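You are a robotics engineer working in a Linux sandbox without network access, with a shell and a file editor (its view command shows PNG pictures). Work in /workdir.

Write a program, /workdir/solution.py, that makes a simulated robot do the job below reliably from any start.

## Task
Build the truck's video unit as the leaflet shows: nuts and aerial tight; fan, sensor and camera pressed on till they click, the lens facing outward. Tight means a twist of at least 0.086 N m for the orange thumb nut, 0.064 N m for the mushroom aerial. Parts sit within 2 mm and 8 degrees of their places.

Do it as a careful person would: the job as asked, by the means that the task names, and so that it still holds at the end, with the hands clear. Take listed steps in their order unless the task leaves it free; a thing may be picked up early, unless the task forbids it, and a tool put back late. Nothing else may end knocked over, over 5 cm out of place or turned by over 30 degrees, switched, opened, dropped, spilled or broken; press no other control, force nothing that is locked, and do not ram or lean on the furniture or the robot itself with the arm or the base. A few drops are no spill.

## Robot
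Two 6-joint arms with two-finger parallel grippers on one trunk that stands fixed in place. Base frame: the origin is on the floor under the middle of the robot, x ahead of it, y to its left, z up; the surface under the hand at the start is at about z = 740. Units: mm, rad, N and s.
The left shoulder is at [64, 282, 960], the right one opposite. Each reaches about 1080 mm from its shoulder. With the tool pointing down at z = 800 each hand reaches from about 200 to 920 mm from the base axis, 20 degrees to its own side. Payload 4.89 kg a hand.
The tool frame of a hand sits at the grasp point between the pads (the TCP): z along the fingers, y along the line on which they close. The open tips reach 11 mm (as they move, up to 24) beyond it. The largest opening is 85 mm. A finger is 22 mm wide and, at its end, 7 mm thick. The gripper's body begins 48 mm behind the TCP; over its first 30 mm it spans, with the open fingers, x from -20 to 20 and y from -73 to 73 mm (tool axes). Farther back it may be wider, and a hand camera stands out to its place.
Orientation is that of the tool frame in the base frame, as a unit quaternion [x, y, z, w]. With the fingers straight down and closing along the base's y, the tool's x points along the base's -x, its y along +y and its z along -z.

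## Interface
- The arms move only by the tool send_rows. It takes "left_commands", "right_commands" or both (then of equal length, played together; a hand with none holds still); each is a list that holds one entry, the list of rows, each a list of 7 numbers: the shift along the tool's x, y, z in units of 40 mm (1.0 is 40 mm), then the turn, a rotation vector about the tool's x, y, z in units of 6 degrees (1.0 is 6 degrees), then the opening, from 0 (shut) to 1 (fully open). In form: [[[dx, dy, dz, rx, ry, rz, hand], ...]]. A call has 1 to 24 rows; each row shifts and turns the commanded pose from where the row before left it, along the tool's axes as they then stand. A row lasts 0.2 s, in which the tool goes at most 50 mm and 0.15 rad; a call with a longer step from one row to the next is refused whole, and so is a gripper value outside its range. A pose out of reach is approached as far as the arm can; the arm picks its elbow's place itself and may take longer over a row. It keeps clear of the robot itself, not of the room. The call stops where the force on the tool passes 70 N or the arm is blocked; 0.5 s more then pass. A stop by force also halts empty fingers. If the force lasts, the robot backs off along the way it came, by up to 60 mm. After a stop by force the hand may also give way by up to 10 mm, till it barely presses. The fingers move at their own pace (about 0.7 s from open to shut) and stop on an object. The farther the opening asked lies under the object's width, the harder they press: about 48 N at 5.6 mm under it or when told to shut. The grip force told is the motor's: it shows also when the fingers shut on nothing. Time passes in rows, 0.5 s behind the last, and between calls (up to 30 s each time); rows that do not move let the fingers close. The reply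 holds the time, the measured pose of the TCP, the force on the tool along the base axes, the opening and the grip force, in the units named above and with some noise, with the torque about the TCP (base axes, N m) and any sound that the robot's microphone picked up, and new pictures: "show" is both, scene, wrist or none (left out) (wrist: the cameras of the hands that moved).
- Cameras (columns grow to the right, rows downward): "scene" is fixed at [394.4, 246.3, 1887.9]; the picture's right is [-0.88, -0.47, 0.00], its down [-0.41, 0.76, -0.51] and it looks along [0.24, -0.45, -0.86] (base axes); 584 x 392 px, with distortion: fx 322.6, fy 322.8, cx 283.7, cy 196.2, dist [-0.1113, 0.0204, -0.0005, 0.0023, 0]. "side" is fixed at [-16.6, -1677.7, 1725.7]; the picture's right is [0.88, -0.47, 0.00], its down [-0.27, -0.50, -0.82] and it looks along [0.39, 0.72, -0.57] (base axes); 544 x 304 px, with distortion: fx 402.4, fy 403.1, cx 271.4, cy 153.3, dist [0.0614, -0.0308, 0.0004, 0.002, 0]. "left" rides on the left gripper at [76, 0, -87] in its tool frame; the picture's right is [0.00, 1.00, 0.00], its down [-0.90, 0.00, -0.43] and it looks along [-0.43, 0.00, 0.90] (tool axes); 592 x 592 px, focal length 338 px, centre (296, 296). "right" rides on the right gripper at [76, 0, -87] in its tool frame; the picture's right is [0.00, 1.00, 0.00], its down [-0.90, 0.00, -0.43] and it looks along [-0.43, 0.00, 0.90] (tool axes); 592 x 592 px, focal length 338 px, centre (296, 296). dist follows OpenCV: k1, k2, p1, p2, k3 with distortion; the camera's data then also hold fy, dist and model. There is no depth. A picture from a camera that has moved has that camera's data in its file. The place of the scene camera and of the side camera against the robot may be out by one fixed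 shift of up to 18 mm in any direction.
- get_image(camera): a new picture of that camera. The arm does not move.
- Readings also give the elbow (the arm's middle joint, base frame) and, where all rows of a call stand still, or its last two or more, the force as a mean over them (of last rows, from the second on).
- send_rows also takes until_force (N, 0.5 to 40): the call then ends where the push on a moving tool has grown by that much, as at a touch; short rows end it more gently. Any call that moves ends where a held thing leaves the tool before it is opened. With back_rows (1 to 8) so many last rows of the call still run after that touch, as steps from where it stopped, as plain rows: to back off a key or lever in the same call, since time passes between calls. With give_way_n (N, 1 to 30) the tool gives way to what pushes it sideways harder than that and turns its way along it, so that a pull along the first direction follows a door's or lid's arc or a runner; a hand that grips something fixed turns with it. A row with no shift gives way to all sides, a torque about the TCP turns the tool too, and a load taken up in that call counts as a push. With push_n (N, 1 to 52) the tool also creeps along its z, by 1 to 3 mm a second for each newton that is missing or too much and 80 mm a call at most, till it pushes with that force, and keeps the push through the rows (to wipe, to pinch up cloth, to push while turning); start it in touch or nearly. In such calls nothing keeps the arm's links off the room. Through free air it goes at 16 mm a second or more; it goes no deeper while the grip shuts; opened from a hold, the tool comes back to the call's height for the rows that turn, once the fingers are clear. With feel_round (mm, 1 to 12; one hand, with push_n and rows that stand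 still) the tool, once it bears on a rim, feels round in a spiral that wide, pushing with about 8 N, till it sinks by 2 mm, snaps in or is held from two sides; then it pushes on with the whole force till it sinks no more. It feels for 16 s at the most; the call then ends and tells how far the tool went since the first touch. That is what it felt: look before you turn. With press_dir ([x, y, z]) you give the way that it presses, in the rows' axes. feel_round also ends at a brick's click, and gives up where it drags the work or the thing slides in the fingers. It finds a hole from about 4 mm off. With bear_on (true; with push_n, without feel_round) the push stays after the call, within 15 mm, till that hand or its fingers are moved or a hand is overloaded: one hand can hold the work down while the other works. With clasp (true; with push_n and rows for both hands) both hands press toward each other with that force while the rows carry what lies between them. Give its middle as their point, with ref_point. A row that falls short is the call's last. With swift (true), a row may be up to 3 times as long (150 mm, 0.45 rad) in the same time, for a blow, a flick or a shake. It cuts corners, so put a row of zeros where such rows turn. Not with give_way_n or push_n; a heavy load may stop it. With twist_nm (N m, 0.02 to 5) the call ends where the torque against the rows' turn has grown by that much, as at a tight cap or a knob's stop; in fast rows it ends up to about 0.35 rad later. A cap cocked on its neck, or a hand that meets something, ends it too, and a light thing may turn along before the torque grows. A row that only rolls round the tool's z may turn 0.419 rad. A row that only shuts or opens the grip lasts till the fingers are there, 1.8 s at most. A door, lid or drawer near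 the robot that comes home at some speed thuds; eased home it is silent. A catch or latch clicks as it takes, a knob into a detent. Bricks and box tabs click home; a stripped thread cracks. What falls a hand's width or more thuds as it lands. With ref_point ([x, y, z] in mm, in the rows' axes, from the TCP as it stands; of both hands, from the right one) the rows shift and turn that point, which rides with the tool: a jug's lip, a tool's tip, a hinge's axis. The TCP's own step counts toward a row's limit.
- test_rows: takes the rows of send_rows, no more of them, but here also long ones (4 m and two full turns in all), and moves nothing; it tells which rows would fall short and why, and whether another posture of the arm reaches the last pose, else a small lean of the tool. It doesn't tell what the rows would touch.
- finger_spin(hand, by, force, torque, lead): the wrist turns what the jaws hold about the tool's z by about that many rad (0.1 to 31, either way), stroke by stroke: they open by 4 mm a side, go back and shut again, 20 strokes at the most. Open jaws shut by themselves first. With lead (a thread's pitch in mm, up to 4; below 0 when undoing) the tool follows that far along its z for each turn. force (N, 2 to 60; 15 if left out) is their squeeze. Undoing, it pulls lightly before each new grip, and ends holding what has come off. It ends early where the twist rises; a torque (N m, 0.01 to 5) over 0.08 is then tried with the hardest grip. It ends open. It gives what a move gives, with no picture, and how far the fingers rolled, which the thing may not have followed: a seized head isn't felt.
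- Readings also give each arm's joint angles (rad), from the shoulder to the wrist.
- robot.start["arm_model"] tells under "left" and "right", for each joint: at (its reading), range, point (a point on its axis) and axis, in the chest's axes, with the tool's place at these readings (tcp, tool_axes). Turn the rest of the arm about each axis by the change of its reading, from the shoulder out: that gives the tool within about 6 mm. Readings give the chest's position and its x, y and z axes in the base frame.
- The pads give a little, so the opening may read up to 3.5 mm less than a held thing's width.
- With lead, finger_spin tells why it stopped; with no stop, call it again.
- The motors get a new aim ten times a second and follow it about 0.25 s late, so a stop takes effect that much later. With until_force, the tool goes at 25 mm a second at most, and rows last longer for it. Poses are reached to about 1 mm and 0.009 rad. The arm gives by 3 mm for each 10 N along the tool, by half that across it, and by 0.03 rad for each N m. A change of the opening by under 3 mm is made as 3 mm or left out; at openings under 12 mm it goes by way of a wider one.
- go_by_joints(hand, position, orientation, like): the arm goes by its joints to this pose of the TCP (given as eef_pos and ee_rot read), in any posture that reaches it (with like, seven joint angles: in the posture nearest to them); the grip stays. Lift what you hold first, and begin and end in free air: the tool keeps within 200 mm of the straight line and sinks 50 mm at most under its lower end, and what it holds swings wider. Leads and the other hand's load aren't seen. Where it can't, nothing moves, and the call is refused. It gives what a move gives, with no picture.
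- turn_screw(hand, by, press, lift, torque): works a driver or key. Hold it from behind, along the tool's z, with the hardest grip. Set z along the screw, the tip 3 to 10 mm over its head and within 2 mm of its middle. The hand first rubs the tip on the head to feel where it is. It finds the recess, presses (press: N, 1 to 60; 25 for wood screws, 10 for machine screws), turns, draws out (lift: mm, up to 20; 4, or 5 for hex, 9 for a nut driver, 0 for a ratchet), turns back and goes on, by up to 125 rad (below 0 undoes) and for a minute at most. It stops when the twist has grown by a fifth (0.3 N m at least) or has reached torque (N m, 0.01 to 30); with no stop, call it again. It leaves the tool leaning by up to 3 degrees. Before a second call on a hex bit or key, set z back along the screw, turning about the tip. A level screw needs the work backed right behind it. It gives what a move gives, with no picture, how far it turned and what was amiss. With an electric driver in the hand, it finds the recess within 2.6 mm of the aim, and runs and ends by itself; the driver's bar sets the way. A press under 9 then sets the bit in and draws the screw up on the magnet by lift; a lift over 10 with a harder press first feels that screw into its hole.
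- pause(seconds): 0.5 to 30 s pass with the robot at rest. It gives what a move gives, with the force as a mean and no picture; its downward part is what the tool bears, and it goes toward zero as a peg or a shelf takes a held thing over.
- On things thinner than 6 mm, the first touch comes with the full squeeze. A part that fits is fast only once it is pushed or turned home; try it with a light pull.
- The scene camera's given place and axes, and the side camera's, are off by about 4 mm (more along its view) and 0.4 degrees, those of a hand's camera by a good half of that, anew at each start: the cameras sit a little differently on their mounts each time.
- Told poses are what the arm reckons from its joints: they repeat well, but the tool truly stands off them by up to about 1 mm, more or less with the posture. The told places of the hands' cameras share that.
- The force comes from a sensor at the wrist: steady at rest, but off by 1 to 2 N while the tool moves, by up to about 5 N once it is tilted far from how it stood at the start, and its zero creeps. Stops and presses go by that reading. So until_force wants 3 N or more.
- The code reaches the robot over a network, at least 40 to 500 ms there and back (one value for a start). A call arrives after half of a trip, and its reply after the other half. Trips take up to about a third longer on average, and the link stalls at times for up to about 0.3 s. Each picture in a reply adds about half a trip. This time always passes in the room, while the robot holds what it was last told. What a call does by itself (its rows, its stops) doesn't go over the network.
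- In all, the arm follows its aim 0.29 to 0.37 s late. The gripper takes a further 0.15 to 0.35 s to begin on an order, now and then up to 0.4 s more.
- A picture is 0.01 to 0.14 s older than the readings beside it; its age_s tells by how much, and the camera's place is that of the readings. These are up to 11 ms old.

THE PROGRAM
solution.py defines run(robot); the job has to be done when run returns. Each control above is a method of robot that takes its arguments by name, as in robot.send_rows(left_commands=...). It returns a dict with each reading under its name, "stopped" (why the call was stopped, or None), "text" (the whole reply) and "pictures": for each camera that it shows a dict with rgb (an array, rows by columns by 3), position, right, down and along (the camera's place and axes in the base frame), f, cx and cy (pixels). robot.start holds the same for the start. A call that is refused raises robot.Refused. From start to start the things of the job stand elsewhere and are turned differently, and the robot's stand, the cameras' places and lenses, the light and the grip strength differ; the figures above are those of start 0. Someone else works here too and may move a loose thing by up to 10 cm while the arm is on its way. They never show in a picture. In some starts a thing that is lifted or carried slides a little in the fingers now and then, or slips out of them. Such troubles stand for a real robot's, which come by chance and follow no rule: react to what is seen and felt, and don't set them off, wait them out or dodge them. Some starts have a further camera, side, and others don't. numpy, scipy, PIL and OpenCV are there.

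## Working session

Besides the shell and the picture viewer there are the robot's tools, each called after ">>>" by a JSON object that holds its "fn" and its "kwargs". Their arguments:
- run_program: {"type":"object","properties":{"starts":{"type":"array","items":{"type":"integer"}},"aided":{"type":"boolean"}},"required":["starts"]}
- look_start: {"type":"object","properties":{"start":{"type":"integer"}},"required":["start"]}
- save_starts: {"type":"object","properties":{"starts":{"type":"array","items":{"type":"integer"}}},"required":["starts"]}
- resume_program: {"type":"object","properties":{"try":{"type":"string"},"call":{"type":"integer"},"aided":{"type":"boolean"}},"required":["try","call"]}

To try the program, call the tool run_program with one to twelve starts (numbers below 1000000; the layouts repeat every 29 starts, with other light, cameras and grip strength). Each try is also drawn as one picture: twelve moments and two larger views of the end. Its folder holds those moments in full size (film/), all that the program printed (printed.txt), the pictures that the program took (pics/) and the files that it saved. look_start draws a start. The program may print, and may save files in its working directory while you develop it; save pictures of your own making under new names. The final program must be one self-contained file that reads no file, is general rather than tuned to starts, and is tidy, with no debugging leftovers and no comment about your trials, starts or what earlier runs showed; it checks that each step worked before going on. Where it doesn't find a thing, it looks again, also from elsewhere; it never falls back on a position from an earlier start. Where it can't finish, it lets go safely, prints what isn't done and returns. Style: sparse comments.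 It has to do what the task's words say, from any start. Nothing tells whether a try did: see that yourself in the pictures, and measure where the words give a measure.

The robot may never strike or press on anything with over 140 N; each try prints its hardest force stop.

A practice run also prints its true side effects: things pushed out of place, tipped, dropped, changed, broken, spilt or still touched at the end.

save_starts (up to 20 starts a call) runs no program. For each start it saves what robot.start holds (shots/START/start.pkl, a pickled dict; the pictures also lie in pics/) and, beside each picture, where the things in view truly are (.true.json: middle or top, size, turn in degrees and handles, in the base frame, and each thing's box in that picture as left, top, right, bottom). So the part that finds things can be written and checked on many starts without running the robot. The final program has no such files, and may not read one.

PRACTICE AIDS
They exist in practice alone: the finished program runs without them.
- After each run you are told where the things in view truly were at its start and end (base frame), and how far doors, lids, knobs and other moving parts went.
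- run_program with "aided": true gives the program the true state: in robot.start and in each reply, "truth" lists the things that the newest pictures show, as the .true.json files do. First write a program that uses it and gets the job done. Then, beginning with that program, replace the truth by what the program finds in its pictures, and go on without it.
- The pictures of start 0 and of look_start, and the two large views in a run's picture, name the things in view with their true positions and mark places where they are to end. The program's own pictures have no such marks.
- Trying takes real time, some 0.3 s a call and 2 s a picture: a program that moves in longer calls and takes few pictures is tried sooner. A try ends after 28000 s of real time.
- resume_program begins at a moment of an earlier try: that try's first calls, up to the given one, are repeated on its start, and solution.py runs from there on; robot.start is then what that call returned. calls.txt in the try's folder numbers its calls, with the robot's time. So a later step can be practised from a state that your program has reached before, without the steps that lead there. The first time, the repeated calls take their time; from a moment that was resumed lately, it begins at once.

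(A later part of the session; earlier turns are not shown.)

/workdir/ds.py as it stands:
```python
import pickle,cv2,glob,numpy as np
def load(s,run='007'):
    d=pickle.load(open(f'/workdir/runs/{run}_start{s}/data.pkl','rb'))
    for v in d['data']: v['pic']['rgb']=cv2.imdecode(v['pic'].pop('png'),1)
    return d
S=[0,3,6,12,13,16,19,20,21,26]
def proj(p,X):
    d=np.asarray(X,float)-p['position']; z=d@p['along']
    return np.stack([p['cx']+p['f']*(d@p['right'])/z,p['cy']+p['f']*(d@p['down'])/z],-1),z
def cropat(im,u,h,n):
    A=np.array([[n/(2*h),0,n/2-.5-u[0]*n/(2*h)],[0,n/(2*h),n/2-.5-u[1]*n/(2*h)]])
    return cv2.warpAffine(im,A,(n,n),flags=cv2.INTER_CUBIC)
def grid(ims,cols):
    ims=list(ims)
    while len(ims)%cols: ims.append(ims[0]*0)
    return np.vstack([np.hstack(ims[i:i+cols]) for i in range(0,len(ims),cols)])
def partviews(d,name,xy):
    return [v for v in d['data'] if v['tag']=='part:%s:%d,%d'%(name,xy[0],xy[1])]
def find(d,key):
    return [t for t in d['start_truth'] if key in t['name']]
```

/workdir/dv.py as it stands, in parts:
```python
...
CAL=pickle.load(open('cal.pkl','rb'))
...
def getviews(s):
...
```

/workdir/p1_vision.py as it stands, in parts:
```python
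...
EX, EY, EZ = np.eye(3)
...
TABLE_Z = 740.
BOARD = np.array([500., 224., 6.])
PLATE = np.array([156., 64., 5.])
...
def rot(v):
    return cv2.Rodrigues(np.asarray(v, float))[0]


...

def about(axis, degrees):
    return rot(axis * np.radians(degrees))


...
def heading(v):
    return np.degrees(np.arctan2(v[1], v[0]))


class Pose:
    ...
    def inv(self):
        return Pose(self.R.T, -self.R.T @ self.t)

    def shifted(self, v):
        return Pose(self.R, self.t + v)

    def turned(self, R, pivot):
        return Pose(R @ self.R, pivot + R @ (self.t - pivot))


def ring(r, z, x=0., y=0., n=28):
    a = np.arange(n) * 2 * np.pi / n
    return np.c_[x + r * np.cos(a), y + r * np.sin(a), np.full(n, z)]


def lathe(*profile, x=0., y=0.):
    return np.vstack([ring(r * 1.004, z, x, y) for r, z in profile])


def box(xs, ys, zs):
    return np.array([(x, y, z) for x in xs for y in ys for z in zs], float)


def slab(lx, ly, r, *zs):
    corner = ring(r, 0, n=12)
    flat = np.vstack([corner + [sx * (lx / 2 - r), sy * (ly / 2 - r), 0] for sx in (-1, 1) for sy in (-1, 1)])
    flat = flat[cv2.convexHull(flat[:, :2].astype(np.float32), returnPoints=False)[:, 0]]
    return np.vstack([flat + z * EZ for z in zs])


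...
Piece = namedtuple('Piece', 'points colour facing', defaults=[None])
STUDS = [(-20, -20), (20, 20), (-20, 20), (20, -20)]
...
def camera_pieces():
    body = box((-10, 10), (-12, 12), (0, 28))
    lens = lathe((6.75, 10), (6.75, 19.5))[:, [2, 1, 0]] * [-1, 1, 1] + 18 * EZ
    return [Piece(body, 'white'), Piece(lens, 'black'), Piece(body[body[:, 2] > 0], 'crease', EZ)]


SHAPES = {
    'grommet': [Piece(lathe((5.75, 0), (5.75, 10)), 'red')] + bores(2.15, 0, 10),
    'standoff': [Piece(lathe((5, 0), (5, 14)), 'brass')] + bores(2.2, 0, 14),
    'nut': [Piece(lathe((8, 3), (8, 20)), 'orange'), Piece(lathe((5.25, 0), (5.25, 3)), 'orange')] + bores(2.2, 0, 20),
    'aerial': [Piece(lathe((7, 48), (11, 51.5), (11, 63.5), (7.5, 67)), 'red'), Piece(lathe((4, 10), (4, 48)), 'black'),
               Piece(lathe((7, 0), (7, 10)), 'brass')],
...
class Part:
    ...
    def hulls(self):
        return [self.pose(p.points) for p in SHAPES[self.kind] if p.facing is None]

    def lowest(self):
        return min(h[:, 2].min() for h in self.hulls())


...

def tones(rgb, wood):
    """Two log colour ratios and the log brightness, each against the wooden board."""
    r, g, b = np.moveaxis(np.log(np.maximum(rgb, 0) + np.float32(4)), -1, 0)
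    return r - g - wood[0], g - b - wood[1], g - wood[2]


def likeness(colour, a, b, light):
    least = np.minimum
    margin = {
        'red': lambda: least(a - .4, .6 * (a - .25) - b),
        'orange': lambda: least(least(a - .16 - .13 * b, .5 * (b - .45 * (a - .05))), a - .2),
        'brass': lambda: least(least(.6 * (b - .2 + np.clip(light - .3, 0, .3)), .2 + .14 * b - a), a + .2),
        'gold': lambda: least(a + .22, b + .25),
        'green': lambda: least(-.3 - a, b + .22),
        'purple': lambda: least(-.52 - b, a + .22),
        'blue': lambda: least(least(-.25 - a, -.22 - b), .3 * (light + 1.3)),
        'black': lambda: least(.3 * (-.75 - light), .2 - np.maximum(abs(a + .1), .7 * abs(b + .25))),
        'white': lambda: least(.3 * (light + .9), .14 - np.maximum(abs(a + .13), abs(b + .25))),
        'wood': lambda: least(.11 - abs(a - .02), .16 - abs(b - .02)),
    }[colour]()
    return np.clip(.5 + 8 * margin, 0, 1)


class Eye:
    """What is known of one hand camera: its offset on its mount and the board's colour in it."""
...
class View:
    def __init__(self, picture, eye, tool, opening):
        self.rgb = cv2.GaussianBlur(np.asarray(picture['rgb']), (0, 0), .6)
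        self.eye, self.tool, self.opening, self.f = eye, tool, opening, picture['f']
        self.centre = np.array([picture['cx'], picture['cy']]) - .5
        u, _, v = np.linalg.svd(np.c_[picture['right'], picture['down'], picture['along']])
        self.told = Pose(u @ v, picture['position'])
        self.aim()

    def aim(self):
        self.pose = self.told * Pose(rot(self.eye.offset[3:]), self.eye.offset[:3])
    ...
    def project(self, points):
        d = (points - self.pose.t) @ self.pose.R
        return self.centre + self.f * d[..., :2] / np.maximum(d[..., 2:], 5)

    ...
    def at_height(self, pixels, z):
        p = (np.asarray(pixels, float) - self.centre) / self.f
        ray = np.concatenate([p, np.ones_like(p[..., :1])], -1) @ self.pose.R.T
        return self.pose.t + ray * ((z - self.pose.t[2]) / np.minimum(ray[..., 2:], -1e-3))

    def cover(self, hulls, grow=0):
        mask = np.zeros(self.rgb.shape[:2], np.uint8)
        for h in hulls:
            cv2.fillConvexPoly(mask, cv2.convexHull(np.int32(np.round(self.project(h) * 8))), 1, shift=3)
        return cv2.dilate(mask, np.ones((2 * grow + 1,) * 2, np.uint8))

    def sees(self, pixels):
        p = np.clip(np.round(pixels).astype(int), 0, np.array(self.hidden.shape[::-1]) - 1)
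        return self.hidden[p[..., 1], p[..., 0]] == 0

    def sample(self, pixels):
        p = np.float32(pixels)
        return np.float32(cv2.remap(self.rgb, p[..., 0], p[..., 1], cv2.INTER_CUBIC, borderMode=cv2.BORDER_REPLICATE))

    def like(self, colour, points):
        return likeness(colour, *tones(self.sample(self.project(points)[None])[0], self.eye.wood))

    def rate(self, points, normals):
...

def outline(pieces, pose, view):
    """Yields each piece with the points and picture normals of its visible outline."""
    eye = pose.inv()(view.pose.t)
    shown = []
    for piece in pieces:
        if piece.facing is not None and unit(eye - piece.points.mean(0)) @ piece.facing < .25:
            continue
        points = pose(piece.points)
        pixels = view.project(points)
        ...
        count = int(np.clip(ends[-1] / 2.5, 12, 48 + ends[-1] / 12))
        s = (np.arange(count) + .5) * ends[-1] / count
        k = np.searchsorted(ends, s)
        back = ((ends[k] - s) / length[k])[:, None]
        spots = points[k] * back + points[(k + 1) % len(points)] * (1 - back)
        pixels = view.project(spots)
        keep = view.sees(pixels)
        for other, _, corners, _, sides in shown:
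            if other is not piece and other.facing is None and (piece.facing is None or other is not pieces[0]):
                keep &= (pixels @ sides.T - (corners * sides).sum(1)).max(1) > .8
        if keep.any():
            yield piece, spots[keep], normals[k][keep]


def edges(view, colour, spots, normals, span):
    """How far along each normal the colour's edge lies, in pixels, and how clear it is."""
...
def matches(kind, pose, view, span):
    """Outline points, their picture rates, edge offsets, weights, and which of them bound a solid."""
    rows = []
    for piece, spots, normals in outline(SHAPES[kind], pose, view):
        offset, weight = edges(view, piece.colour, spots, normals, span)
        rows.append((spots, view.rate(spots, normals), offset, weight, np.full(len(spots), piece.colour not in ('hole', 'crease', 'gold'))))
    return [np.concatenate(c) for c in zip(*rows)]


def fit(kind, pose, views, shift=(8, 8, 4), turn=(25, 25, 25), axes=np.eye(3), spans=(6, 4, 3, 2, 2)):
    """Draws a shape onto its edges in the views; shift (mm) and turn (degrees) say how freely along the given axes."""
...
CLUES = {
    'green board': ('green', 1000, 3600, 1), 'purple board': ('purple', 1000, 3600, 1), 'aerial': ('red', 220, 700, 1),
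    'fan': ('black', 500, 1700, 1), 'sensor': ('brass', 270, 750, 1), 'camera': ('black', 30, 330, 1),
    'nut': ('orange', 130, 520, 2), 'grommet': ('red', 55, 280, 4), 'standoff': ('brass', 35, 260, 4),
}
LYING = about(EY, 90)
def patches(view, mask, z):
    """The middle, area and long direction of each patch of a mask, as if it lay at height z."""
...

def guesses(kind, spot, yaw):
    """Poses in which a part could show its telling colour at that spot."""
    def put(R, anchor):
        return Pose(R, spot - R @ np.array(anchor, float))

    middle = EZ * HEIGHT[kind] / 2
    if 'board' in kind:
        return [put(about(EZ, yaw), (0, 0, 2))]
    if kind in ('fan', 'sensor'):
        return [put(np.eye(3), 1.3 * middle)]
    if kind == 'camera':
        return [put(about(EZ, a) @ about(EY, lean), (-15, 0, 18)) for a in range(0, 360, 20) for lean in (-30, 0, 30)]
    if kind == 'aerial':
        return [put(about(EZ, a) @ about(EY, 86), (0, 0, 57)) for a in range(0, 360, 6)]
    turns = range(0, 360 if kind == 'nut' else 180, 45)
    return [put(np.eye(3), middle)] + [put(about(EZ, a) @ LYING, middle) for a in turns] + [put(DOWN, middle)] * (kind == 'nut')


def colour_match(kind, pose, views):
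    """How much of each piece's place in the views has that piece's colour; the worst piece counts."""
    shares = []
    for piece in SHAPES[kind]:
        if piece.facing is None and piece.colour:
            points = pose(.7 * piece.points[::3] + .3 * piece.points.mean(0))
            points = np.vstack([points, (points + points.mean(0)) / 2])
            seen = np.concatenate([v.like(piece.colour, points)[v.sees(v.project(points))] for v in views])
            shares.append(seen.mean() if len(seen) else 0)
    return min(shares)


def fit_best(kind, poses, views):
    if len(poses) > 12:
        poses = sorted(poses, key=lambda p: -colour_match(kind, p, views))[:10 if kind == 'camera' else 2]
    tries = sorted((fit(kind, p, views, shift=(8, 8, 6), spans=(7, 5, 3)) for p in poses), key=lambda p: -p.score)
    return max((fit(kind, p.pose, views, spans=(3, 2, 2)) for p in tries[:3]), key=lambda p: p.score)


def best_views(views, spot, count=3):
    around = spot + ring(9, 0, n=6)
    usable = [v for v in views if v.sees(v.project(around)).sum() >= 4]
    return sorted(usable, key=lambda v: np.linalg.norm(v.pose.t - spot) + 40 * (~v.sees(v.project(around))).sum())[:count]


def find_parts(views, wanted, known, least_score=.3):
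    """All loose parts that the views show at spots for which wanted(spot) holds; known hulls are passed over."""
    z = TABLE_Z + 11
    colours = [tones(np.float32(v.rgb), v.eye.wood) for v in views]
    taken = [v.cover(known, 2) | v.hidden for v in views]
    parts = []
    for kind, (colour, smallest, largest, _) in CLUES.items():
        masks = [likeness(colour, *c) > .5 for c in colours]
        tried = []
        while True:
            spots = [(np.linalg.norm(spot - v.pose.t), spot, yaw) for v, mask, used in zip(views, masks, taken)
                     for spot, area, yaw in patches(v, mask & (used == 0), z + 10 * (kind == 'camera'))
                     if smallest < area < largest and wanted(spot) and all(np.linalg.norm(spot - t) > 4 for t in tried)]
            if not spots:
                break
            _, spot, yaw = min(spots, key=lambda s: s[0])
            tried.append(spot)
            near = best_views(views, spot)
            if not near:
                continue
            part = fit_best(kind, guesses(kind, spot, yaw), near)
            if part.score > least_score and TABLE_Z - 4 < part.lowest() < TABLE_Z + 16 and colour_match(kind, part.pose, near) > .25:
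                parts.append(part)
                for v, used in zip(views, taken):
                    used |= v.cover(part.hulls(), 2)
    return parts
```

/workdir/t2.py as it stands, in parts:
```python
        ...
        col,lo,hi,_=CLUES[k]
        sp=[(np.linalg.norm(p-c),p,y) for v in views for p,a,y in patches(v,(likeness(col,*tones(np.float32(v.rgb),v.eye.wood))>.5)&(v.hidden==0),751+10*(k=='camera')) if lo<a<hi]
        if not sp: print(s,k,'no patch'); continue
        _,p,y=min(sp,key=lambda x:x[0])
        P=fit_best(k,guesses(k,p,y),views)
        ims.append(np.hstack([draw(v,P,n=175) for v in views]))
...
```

View /workdir/v/a.png

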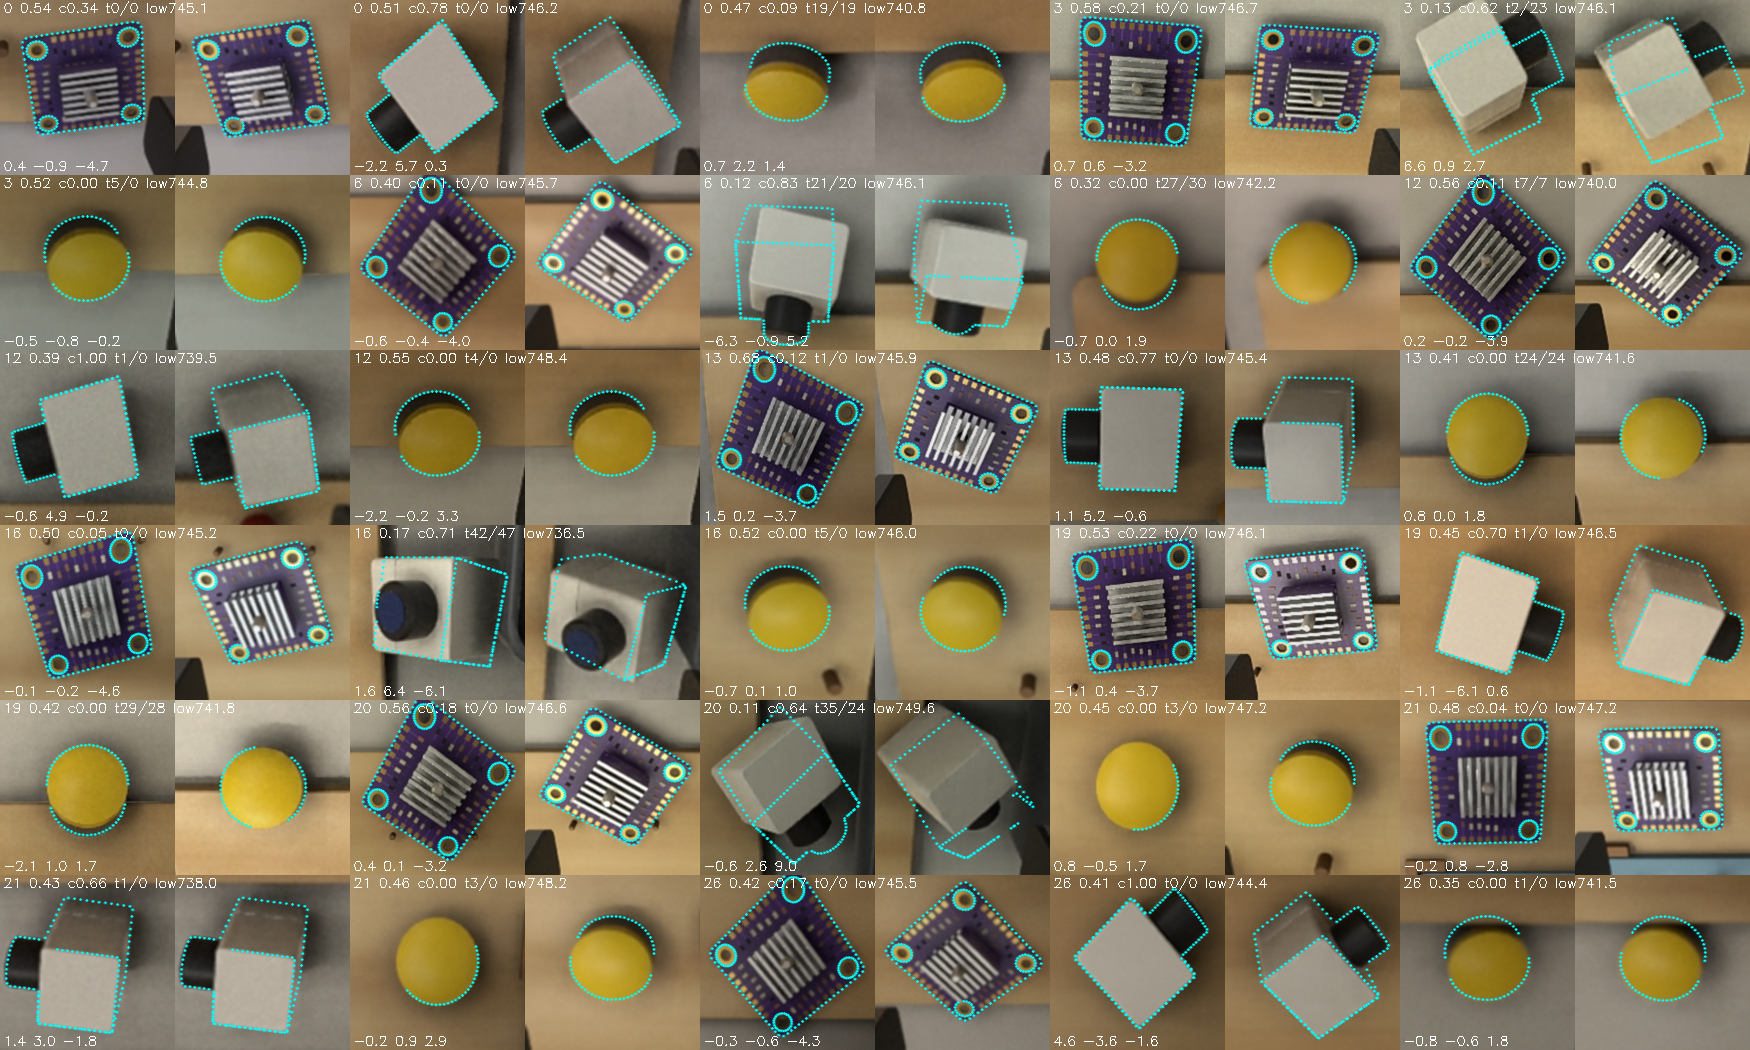

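```bash
cd /workdir && python - <<'E'
s=open('p1_vision.py').read()
def rep(a,b):
    global s
    assert s.count(a)==1,(s.count(a),a)
    s=s.replace(a,b)
rep("""    return [Piece(body, 'white'), Piece(lens, 'black'), Piece(body[body[:, 2] > 0], 'crease', EZ)]""",
"""    faces = [Piece(body[body @ n > 0], 'crease', n) for n in (EZ, EY, -EY)]
    return [Piece(body, 'white'), Piece(lens, 'jet')] + faces""")
rep("""        'white': lambda""","""        'jet': lambda: .3 * (-1.25 - light - np.maximum(a, 0)),
        'white': lambda""")
rep("""        self.aim()

    def aim""","""        self.maps = {}
        self.aim()

    def aim""")
rep("""    def like(self, colour, points):
        return likeness(colour, *tones(self.sample(self.project(points)[None])[0], self.eye.wood))
""","""    def mask(self, colour):
        if not self.maps:
            all_tones = tones(np.float32(self.rgb), self.eye.wood)
            self.maps = {c: likeness(c, *all_tones) > .5 for c in COLOURS}
        return self.maps[colour]
""")
rep("""def tones(""","""COLOURS = ['red', 'orange', 'brass', 'green', 'purple', 'blue', 'black', 'jet', 'white', 'wood']


def tones(""")
rep("""def outline(pieces""","""def in_front(piece, other, eye):
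    apart = piece.points.mean(0) - other.points.mean(0)
    k = np.argmax(abs(apart))
    return np.sign(apart[k]) * eye[k] > (np.sign(apart[k]) * piece.points[:, k]).min()


def outline(pieces""")
rep("""            if other is not piece and other.facing is None and (piece.facing is None or other is not pieces[0]):
""","""            if other is piece or other.facing is not None or (piece.facing is not None and other is pieces[0]):
                continue
            if other.colour == piece.colour or not in_front(piece, other, eye):
""")
a=s.index('def colour_match'); b=s.index('def best_views')
s=s[:a]+'''def colour_match(kind, pose, views):
    """How well the pieces' places in the views coincide with patches of their colours, from 0 to 1."""
    solids = [p for p in SHAPES[kind] if p.facing is None]
    both, either = np.zeros((2, len(solids)))
    for view in views:
        eye = pose.inv()(view.pose.t)
        pixels = [view.project(pose(p.points)) for p in solids]
        every = np.vstack(pixels)
        low = np.clip(every.min(0) - 4, 0, None).astype(int)
        window = np.s_[low[1]:max(int(every[:, 1].max()) + 5, 0), low[0]:max(int(every[:, 0].max()) + 5, 0)]
        seen = view.hidden[window] == 0
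        if not seen.any():
            continue
        label = np.zeros(seen.shape, np.uint8)
        for i in sorted(range(len(solids)), key=lambda i: sum(in_front(solids[i], o, eye) for o in solids if o is not solids[i])):
            cv2.fillConvexPoly(label, cv2.convexHull(np.int32(pixels[i] - low + .5)), i + 1)
        for i, piece in enumerate(solids):
            if piece.colour:
                mine = np.isin(label, [k + 1 for k, p in enumerate(solids) if p.colour == piece.colour]) & seen
                shown = view.mask(piece.colour)[window] & seen
                both[i] += (mine & shown).sum()
                either[i] += (mine | shown & (piece.colour != 'white')).sum()
    return np.mean((both / np.maximum(either, 1))[[p.colour is not None for p in solids]])


def fit_best(kind, poses, views):
    """The best of the fits that start from these poses; its score joins edges and colours."""
    def rated(part):
        part.score *= colour_match(kind, part.pose, views) ** .5
        return part

    if len(poses) > 12:
        match = np.array([colour_match(kind, p, views) for p in poses])
        poses = [poses[i] for i in np.argsort(-match)[:24 if kind == 'camera' else 2] if match[i] > .3] or poses[:1]
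    spans = (12, 9, 6, 4) if kind == 'camera' else (7, 5, 3)
    tries = sorted((rated(fit(kind, p, views, shift=(8, 8, 6), spans=spans)) for p in poses), key=lambda p: -p.score)
    return max((rated(fit(kind, p.pose, views, spans=(4, 3, 2, 2))) for p in tries[:3]), key=lambda p: p.score)


'''+s[b:]
rep("""'camera': ('black', 30, 330, 1)""","""'camera': ('jet', 30, 330, 1)""")
rep("""def guesses(kind, spot, yaw):
    \"\"\"Poses in which a part could show its telling colour at that spot.\"\"\"
    def put(R, anchor):
        return Pose(R, spot - R @ np.array(anchor, float))
""","""def guesses(kind, view, spot, yaw):
    \"\"\"Poses in which a part at rest could show its telling colour at that spot of the view.\"\"\"
    def put(R, anchor):
        part = Part(kind, Pose(R, -R @ np.array(anchor, float)))
        return part.pose.shifted(view.at_height(view.project(spot), TABLE_Z + 3 - part.lowest()))
""")
rep("""        return [put(about(EZ, a) @ about(EY, lean), (-15, 0, 18)) for a in range(0, 360, 20) for lean in (-30, 0, 30)]""",
"""        leans = [np.eye(3)] + [about(axis, a) for axis in (EX, EY) for a in (-45, -22, 22, 45)] + [LYING]
        return [put(about(EZ, a) @ lean, (-15, 0, 18)) for a in range(0, 360, 15) for lean in leans]""")
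a=s.index('def find_parts')
s=s[:a]+'''def find_parts(views, wanted, known, least_score=.2):
    """All loose parts that the views show at spots for which wanted(spot) holds; known hulls are passed over."""
    taken = [v.cover(known, 2) | v.hidden for v in views]
    parts = []
    for kind, (colour, smallest, largest, _) in CLUES.items():
        tried = []
        while True:
            spots = [(v, spot, yaw) for v, used in zip(views, taken)
                     for spot, area, yaw in patches(v, v.mask(colour) & (used == 0), TABLE_Z + (21 if kind == 'camera' else 11))
                     if smallest < area < largest and wanted(spot) and all(np.linalg.norm(spot - t) > 4 for t in tried)]
            if not spots:
                break
            view, spot, yaw = min(spots, key=lambda s: np.linalg.norm(s[1] - s[0].pose.t))
            tried.append(spot)
            near = best_views(views, spot)
            if not near:
                continue
            part = fit_best(kind, guesses(kind, view, spot, yaw), near)
            if part.score > least_score and TABLE_Z - 4 < part.lowest() < TABLE_Z + 16:
                parts.append(part)
                for v, used in zip(views, taken):
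                    used |= v.cover(part.hulls(), 2)
    return parts
'''
open('p1_vision.py','w').write(s)
s=open('t2.py').read()
s=s.replace("(np.linalg.norm(p-c),p,y)","(np.linalg.norm(p-c),p,y,v)").replace("_,p,y=min","_,p,y,v=min").replace("guesses(k,p,y)","guesses(k,v,p,y)")
open('t2.py','w').write(s)
E
time python t2.py "camera,fan,nut" 40
```

```text
real	0m10.043s
user	0m9.968s
sys	0m0.256s
```

View /workdir/v/a.png

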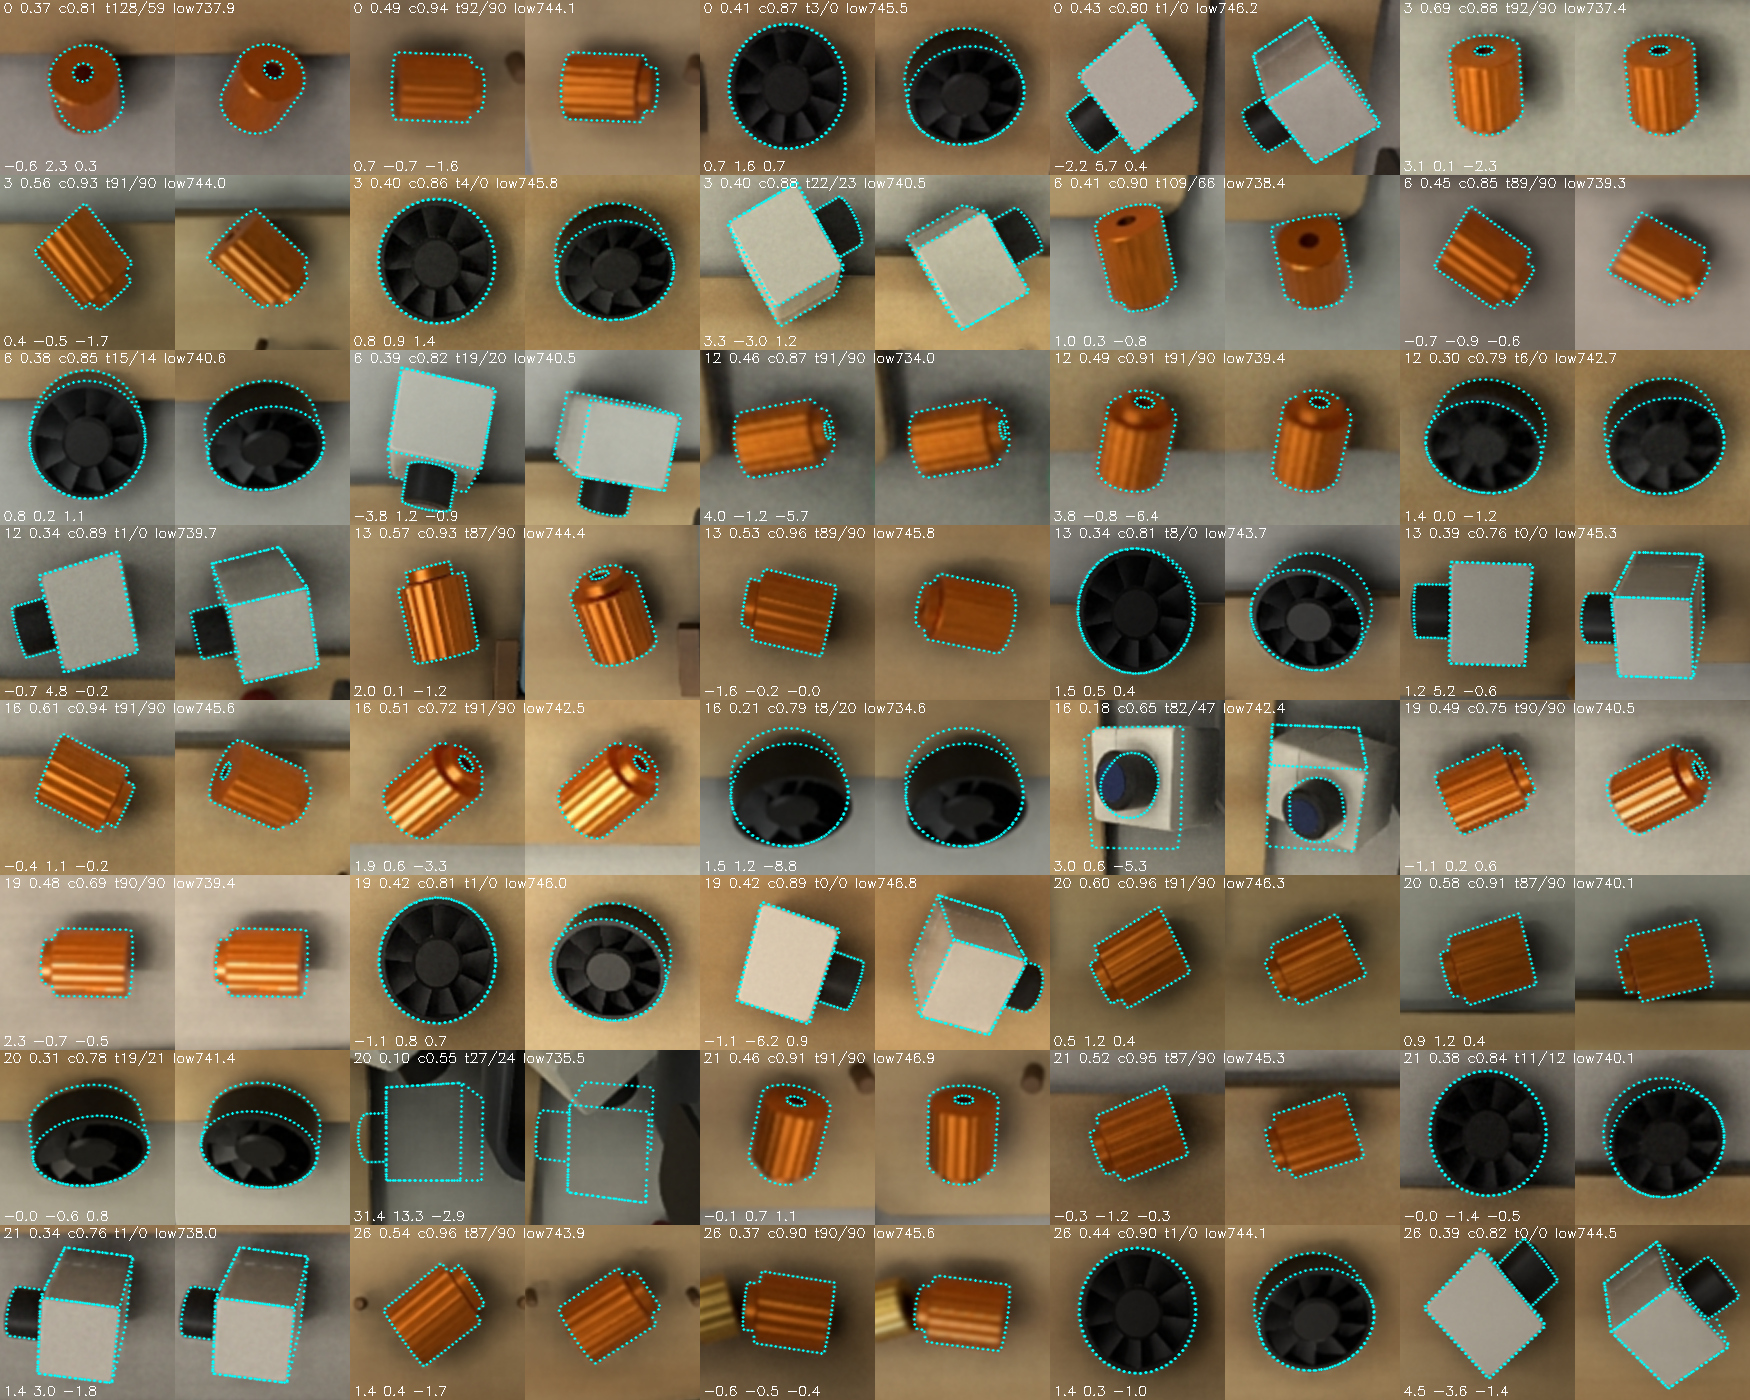

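```bash
cd /workdir
python - <<'E'
import pickle
d=pickle.load(open('shots/0/start.pkl','rb'))
print([k for k in d])
m=d['arm_model']
print(m.keys()); print(m['right'])
for k in d:
    if 'chest' in k: print(k,d[k])
import numpy as np
for s in range(0,29,2):
    d=pickle.load(open(f'shots/{s}/start.pkl','rb')); print(s,d['left_eef_pos'],d['right_eef_pos'],d['left_ee_rot'],d['chest position'])
E
```

```text
['stopped', 'text', 't', 'left_eef_pos', 'left_ee_rot', 'left_contact_force', 'left_ft_torque', 'left_opening', 'left_finger_force', 'left_joint angles', 'left_elbow', 'right_eef_pos', 'right_ee_rot', 'right_contact_force', 'right_ft_torque', 'right_opening', 'right_finger_force', 'right_joint angles', 'right_elbow', 'chest position', 'chest axes', 'pictures', 'arm_model']
dict_keys(['left', 'right'])
{'at': [0.33545, 0.19181, 0.0, 1.57219, 1.7647, 1.57027, 0.33598], 'range': [[-2.96706, 2.96706], [-1.65806, 1.95477], [0.0, 0.0], [0.03491, 2.86234], [-1.15192, 4.76475], [-2.96706, 2.96706], [-3.05433, 3.05433]], 'point': [[60.0, -420.0, 0.0], [14.6, -289.7, 0.0], [14.6, -289.7, 0.0], [134.2, -386.7, 417.2], [497.5, -260.1, 341.9], [455.7, -140.2, 341.9], [550.1, -107.2, 242.0]], 'axis': [[0.0, 0.0, 1.0], [-0.3291, 0.9443, 0.0], [0.0, 0.0, 0.0], [-0.3291, 0.9443, 0.0], [0.3291, -0.9443, 0.0], [-0.9443, -0.3291, -0.0008], [0.0005, 0.0008, -1.0]], 'slides': [False, False, False, False, False, False, False], 'tcp': [550.2, -107.1, 100.0], 'tool_axes': [[-1.0, 0.0007, -0.0005], [0.0007, 1.0, 0.0008], [0.0005, 0.0008, -1.0]]}
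chest position [0.2, -0.1, 960.1]
chest axes [[1.0, -0.0002, 0.0], [0.0002, 1.0, 0.0], [0.0, 0.0, 1.0]]
0 [560.7, 302.3, 989.8] [550.2, -107.1, 1060.2] [0.0, 1.0, 0.0, 0.0] [0.2, -0.1, 960.1]
2 [541.4, 278.7, 1008.9] [537.6, -155.8, 1076.2] [0.001, 1.0, 0.0, 0.0] [-0.0, -0.1, 960.0]
4 [521.6, 324.5, 1023.0] [591.4, -142.0, 1024.0] [0.0, 1.0, 0.0, 0.0] [0.2, 0.1, 960.0]
6 [611.2, 396.5, 983.6] [652.2, -202.4, 1004.0] [0.0, 1.0, 0.0, 0.0] [-0.0, -0.1, 960.1]
8 [576.9, 269.9, 1012.2] [606.9, -200.2, 995.1] [0.0, 1.0, 0.0, 0.0] [0.1, -0.1, 960.0]
10 [496.9, 326.4, 1006.0] [603.1, -172.9, 999.1] [0.001, 1.0, 0.0, 0.0] [-0.1, 0.1, 959.9]
12 [677.0, 348.1, 1072.6] [574.5, -198.8, 1004.9] [0.0, 1.0, 0.0, -0.001] [-0.1, 0.0, 960.0]
14 [574.6, 315.3, 1016.9] [532.9, -174.3, 1060.1] [0.0, 1.0, 0.0, 0.001] [-0.1, -0.1, 960.0]
16 [546.6, 319.3, 1028.3] [670.3, -284.9, 1054.2] [0.001, 1.0, 0.0, 0.0] [-0.2, 0.1, 960.0]
18 [509.1, 323.3, 1011.1] [591.2, -201.6, 1088.9] [-0.001, 1.0, 0.0, 0.0] [0.0, 0.0, 960.1]
20 [683.9, 352.2, 995.9] [710.1, -330.0, 988.5] [0.0, 1.0, 0.0, 0.0] [-0.1, -0.1, 960.0]
22 [570.5, 415.6, 994.7] [552.0, -96.7, 1034.7] [0.0, 1.0, 0.0, 0.0] [-0.0, -0.1, 960.1]
24 [451.3, 333.0, 1057.8] [543.6, -134.6, 1053.4] [0.0, 1.0, 0.0, 0.001] [-0.1, -0.1, 960.0]
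26 [537.2, 320.2, 1075.0] [517.5, -214.8, 1037.9] [0.0, 1.0, 0.0, 0.0] [0.1, -0.1, 959.9]
28 [499.4, 343.0, 1021.4] [640.3, -143.6, 1007.2] [0.0, 1.0, 0.0, 0.0] [-0.1, -0.1, 960.0]
```

```bash
cd /workdir && cat > t.py <<'E'
from dv import *
outs=[]
for s in [13,19]:
    d=getviews(s); c=CAL[(s,'right')]; print(c[0],np.degrees(c[1]))
    M=Pose(about(EZ,np.degrees(c[1])),c[0])
    X,Y=np.meshgrid(np.arange(-265,265,1/3),np.arange(125,-125,-1/3))
    P=M(np.dstack([X,Y,0*X-5]))
    best=np.full(X.shape,1e9); im=np.zeros(X.shape+(3,),np.uint8)
    for v in d['data']:
        v=v['view']; u=v.project(P); dist=np.linalg.norm((P-v.pose.t)[...,:2],axis=2)+.3*v.pose.t[2]; ok=v.sees(u)&(dist<best)
        im[ok]=np.uint8(v.sample(u))[ok]; best[ok]=dist[ok]
    for x in range(-260,261,20): im[::5,(x+265)*3]=(0,255,255); cv2.putText(im,str(x),((x+265)*3-12,10),0,.35,(0,0,0),1)
    for y in range(-120,121,20): im[(125-y)*3,::5]=(0,255,255); cv2.putText(im,str(y),(0,(125-y)*3),0,.35,(0,0,0),1)
    outs.append(im)
cv2.imwrite('v/a.png',outs[0][...,::-1])
E
python t.py
```

```text
[666.24071384  55.07246274 750.48906116] -89.93106682712748
[713.79787281  55.32088481 750.81892833] -90.01309889429952
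```

View /workdir/v/a.png

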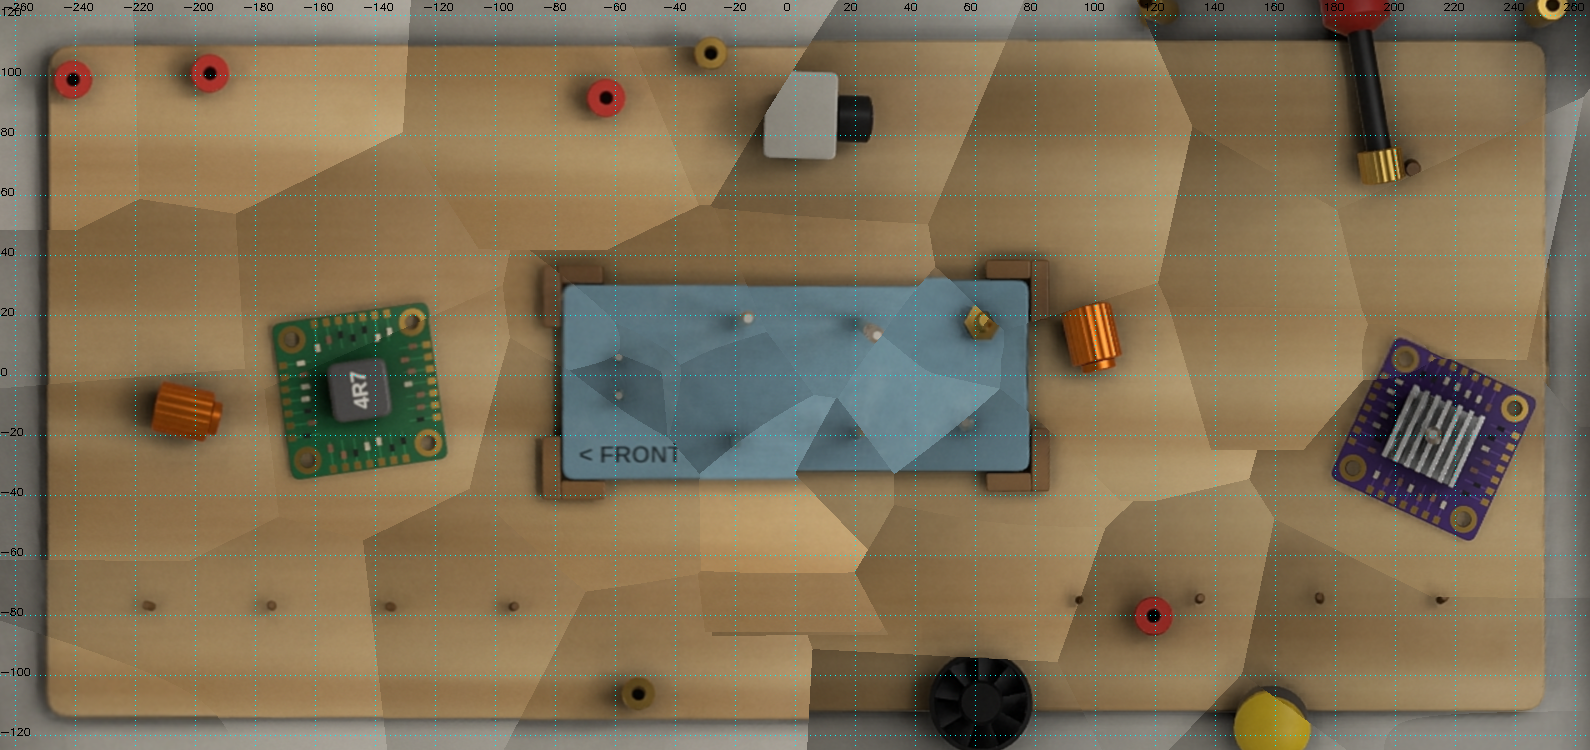

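```bash
cd /workdir && python - <<'E'
s=open('p1_vision.py').read()
def rep(a,b):
    global s
    assert s.count(a)==1,(s.count(a),a)
    s=s.replace(a,b)
rep("""        offset, weight = edges(view, piece.colour, spots, normals, span)
        rows.append((spots, view.rate(spots, normals), offset, weight, np.full(len(spots), piece.colour not in ('hole', 'crease', 'gold'))))
""","""        offset, weight = edges(view, piece.colour, spots, normals, span)
        rate = view.rate(spots, normals)
        if kind == 'plate':
            weight *= rate[:, 2] > -.1  # where its side shows, the edge is double
        rows.append((spots, rate, offset, weight, np.full(len(spots), piece.colour not in ('hole', 'crease', 'gold'))))
""")
rep("""        u, _, v = np.linalg.svd(np.c_[picture['right'], picture['down'], picture['along']])
        self.told = Pose(u @ v, picture['position'])
""","""        self.told = Pose(nearest_rotation(np.c_[picture['right'], picture['down'], picture['along']]), picture['position'])
""")
rep("""def about(""","""def nearest_rotation(matrix):
    u, _, v = np.linalg.svd(matrix)
    return u @ v


def about(""")
s+='''

# ---------------------------------------------------------------- the mount; its x points to the rear, its origin is on the plate

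JACK = (62, 17)
PINS = [(*STUDS[0], 40), (*STUDS[1], 40), (*STUDS[2], 33.3), (*STUDS[3], 33.3), (-58, -6, 8), (-58, 6, 8), (58, -17, 7.5)]
FITTINGS = [lathe((1.8, 0), (1.8, h), x=x, y=y) for x, y, h in PINS] + [lathe((6, 0), (6, 12), x=JACK[0], y=JACK[1])]
PEGS = [(side * x, -75, 3) for side in (-1, 1) for x in (95, 135, 175, 215)] + [(205, 70, 5)]
FIXTURE = ([slab(*BOARD[:2], 6, -11, -5), slab(*PLATE[:2], 4, -5, 0)] + [lathe((2, -5), (2, h), x=x, y=y) for x, y, h in PEGS]
           + [box((sx * 64, sx * 84.5), (sy * 18, sy * 38.5), (-5, 1)) for sx in (-1, 1) for sy in (-1, 1)])


def find_mount(view):
    """The blue plate that has the board all round it, or None."""
    z = TABLE_Z + BOARD[2] + PLATE[2]
    around = np.vstack([box(np.linspace(-70, 70, 12), (-50, 50), [-5]), box((-97, 97), np.linspace(-30, 30, 5), [-5])])
    for spot, area, yaw in patches(view, view.mask('blue') & (view.hidden == 0), z):
        for turn in (0, 90):
            pose = Pose(about(EZ, yaw + turn), spot)
            if .7 < area / (PLATE[0] * PLATE[1]) < 1.3 and view.share('wood', pose(around)) > .6:
                return fit('plate', pose, [view], shift=(8, 8, 2), turn=(.01, .01, 10), spans=(8, 5, 3)).pose


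def learn_wood(eye, mount, views):
    points = mount(box(np.arange(-120, 121, 4), np.r_[-100:-45:4, 48:102:4], [-5]))
    seen = np.vstack([v.sample(v.project(points)[None])[0][v.sees(v.project(points))] for v in views])
    eye.wood = np.median(tones(seen, np.zeros(3)), 1).astype(np.float32)
    for view in views:
        view.maps = {}


def calibrate(eye, mount, views):
    """Solves for the plate's pose and the camera's offset on the hand together; returns the plate's pose."""
    sigma = np.r_[20, 20, 5, .2, [2.5] * 3, [.004] * 3, .3, [.25] * 3 * len(views)]
    total = np.zeros(len(sigma))
    for span in (12, 9, 6, 4, 3, 2, 2):
        rows = []
        for i, view in enumerate(views):
            found = matches('plate', mount, view, span)
            if found:
                spots, rate, offset, weight, _ = found
                J = np.zeros((len(spots), len(sigma)))
                J[:, :3] = J[:, 11 + 3 * i:14 + 3 * i] = rate
                J[:, 3] = np.cross(spots - mount.t, rate)[:, 2]
                J[:, 4:7] = -rate @ view.pose.R
                J[:, 7:10] = -np.cross(spots - view.pose.t, rate) @ view.pose.R
                J[:, 10] = 1
                rows.append((J, offset - J[:, 10:] @ total[10:], weight))
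        J, offset, weight = (np.concatenate(c) for c in zip(*rows))
        step = np.zeros(len(sigma))
        for scale in (span, .5 * span, .25 * span):
            w = weight / (1 + ((offset - J @ step) / scale) ** 2) ** 2
            step = np.linalg.solve((J.T * w) @ J + np.diag(sigma ** -2), (J.T * w) @ offset - total / sigma ** 2)
        total += step
        mount = mount.turned(rot(EZ * step[3]), mount.t).shifted(step[:3])
        eye.offset = eye.offset + step[4:10]
        for view in views:
            view.aim()
    jack = ring(3.5, 4, *JACK)
    ends = [mount, mount * Pose(about(EZ, 180), np.zeros(3))]
    return max(ends, key=lambda m: sum(v.share('brass', m(jack)) for v in views))
'''
rep("""    def sample(self""","""    def share(self, colour, points):
        \"\"\"The share of the points in sight that fall on that colour.\"\"\"
        pixels = self.project(points)
        p = np.round(pixels[self.sees(pixels)]).astype(int)
        return self.mask(colour)[p[:, 1], p[:, 0]].sum() / max(len(p), 1)

    def sample(self""")
open('p1_vision.py','w').write(s)
E
cat > t.py <<'E'
from dv import *
import time
for s in S:
    d=load(s); eyes={'left':Eye(),'right':Eye()}
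    for v in d['data']: v['view']=View(v['pic'],eyes[v['side']],Pose(v['R'],v['p']),v['w']) if v['tag'] in('first','calib') else None
    M=find_mount(d['data'][0]['view']); print(s,'first',M.t.round(1),round(heading(M.R[:,0]),1),d['known']['roof mount']['centre'])
    for side in('right','left'):
        vs=[v['view'] for v in d['data'] if v['side']==side and v['tag']=='calib']
        t0=time.time(); learn_wood(eyes[side],M,vs); m=calibrate(eyes[side],M,vs); c=CAL[(s,side)]
        print('   ',m.t.round(2),round(heading(m.R[:,0]),2),(m.t-c[0]).round(2),(eyes[side].offset-c[2]).round(4)*[1,1,1,57,57,57],'%.1fs'%(time.time()-t0))
E
python t.py 2>&1 | head -40
```

```text
0 first [709.1  44.6 750.9] 1.8 [715.0, 55.0, 768.0]
    [706.    42.38 751.24] 2.75 [ -9.04 -11.74   0.44] [-0.2295 -4.3881  1.9717  0.1197 -0.171  -0.0456] 0.1s
    [709.61  45.01 751.16] 3.64 [ -5.85 -11.57  -0.18] [-1.4482  1.0392 -1.0482 -0.0513  0.0513  0.0456] 0.1s
3 first [715.7  52.6 749. ] 90.2 [715.0, 55.0, 768.0]
    [714.66  54.17 750.  ] -89.8 [-0.08  0.07  0.08] [ 0.31   -0.1033 -0.3974 -0.0513 -0.0684 -0.057 ] 0.1s
    [715.5   55.94 751.72] -89.88 [-0.09  0.06  0.2 ] [ 0.0111 -0.4027 -0.5708 -0.1482 -0.     -0.0399] 0.1s
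6 first [616.1  49.6 748.4] 90.1 [615.0, 55.0, 768.0]
    [614.54  54.39 750.44] -89.87 [ 0.06  0.03 -0.19] [-0.0502  0.0693  0.2775  0.0456  0.      0.0228] 0.1s
    [616.01  55.06 751.7 ] -90.12 [-0.01  0.11 -0.05] [ 0.2235 -0.106  -0.2025 -0.057  -0.0627  0.0399] 0.1s
12 first [762.9  50.8 750.9] 0.0 [765.0, 55.0, 768.0]
    [756.31  48.16 749.83] 4.22 [-8.46 -7.18 -0.51] [ 3.2015 -1.033  -2.9928  0.057   0.114   0.0741] 0.1s
    [769.14  49.33 745.2 ] 1.79 [ 3.12 -5.25 -4.31] [ 3.2227 -2.3964 -2.3904 -0.057   0.0171  0.0855] 0.1s
13 first [663.7  51.3 750.9] 2.9 [665.0, 55.0, 768.0]
    [662.34  49.97 750.35] 2.22 [-3.9  -5.1  -0.13] [ 3.8971 -3.5715  0.1762  0.0684  0.0798 -0.0057] 0.1s
    [662.22  53.47 749.8 ] 6.38 [-1.45 -1.12 -1.16] [-1.2204 -1.0361 -4.4853 -0.1026 -0.2109 -0.1824] 0.1s
16 first [765.   55.3 750.7] 90.4 [765.0, 55.0, 768.0]
    [764.81  55.14 749.89] -89.87 [ 0.    0.04 -0.04] [ 0.1909 -0.0653 -0.1094 -0.0114 -0.0342 -0.0285] 0.1s
    [765.26  55.92 750.95] -90.21 [ 0.    0.09 -0.21] [-0.5615  0.134   0.2234  0.0399  0.1083  0.0684] 0.1s
19 first [712.8  55.9 750.2] 90.1 [715.0, 55.0, 768.0]
    [713.75  55.37 750.9 ] -89.95 [-0.04  0.05  0.09] [ 0.0432  0.1458 -0.3712 -0.0057 -0.0114 -0.0513] 0.1s
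    [715.99  54.11 751.35] -89.7 [-0.07  0.04  0.1 ] [-0.1466 -0.3885 -0.4592 -0.1368  0.0399 -0.0399] 0.1s
20 first [718.5  56.2 752.3] 89.9 [715.0, 55.0, 768.0]
    [715.62  54.46 752.29] -90.12 [-0.07  0.05  0.3 ] [ 0.2981 -0.306  -0.4994 -0.1311 -0.0627 -0.0228] 0.1s
    [715.69  55.77 751.08] -90.11 [-0.05  0.04  0.19] [ 0.0135 -0.0273 -0.5246 -0.057  -0.0114  0.0684] 0.1s
21 first [765.8  58.9 751.8] 90.1 [765.0, 55.0, 768.0]
    [765.11  56.15 751.22] -89.99 [-0.23  0.   -0.16] [ 0.0467 -0.1582  0.6241  0.0057 -0.0114  0.0399] 0.1s
    [765.54  53.43 750.86] -90.26 [-0.11 -0.03  0.56] [-0.3543 -0.0632 -0.321  -0.0741  0.0456  0.0798] 0.1s
26 first [663.7  52.6 752.7] 89.8 [665.0, 55.0, 768.0]
    [664.84  54.36 751.03] -90.03 [0.04 0.03 0.26] [-0.1541  0.2963 -0.2356  0.0456  0.0285  0.1083] 0.1s
    [666.41  55.24 749.89] -90.01 [-0.01  0.04 -0.  ] [-0.0938 -0.1006 -0.2669 -0.0342  0.0399 -0.0285] 0.1s
```

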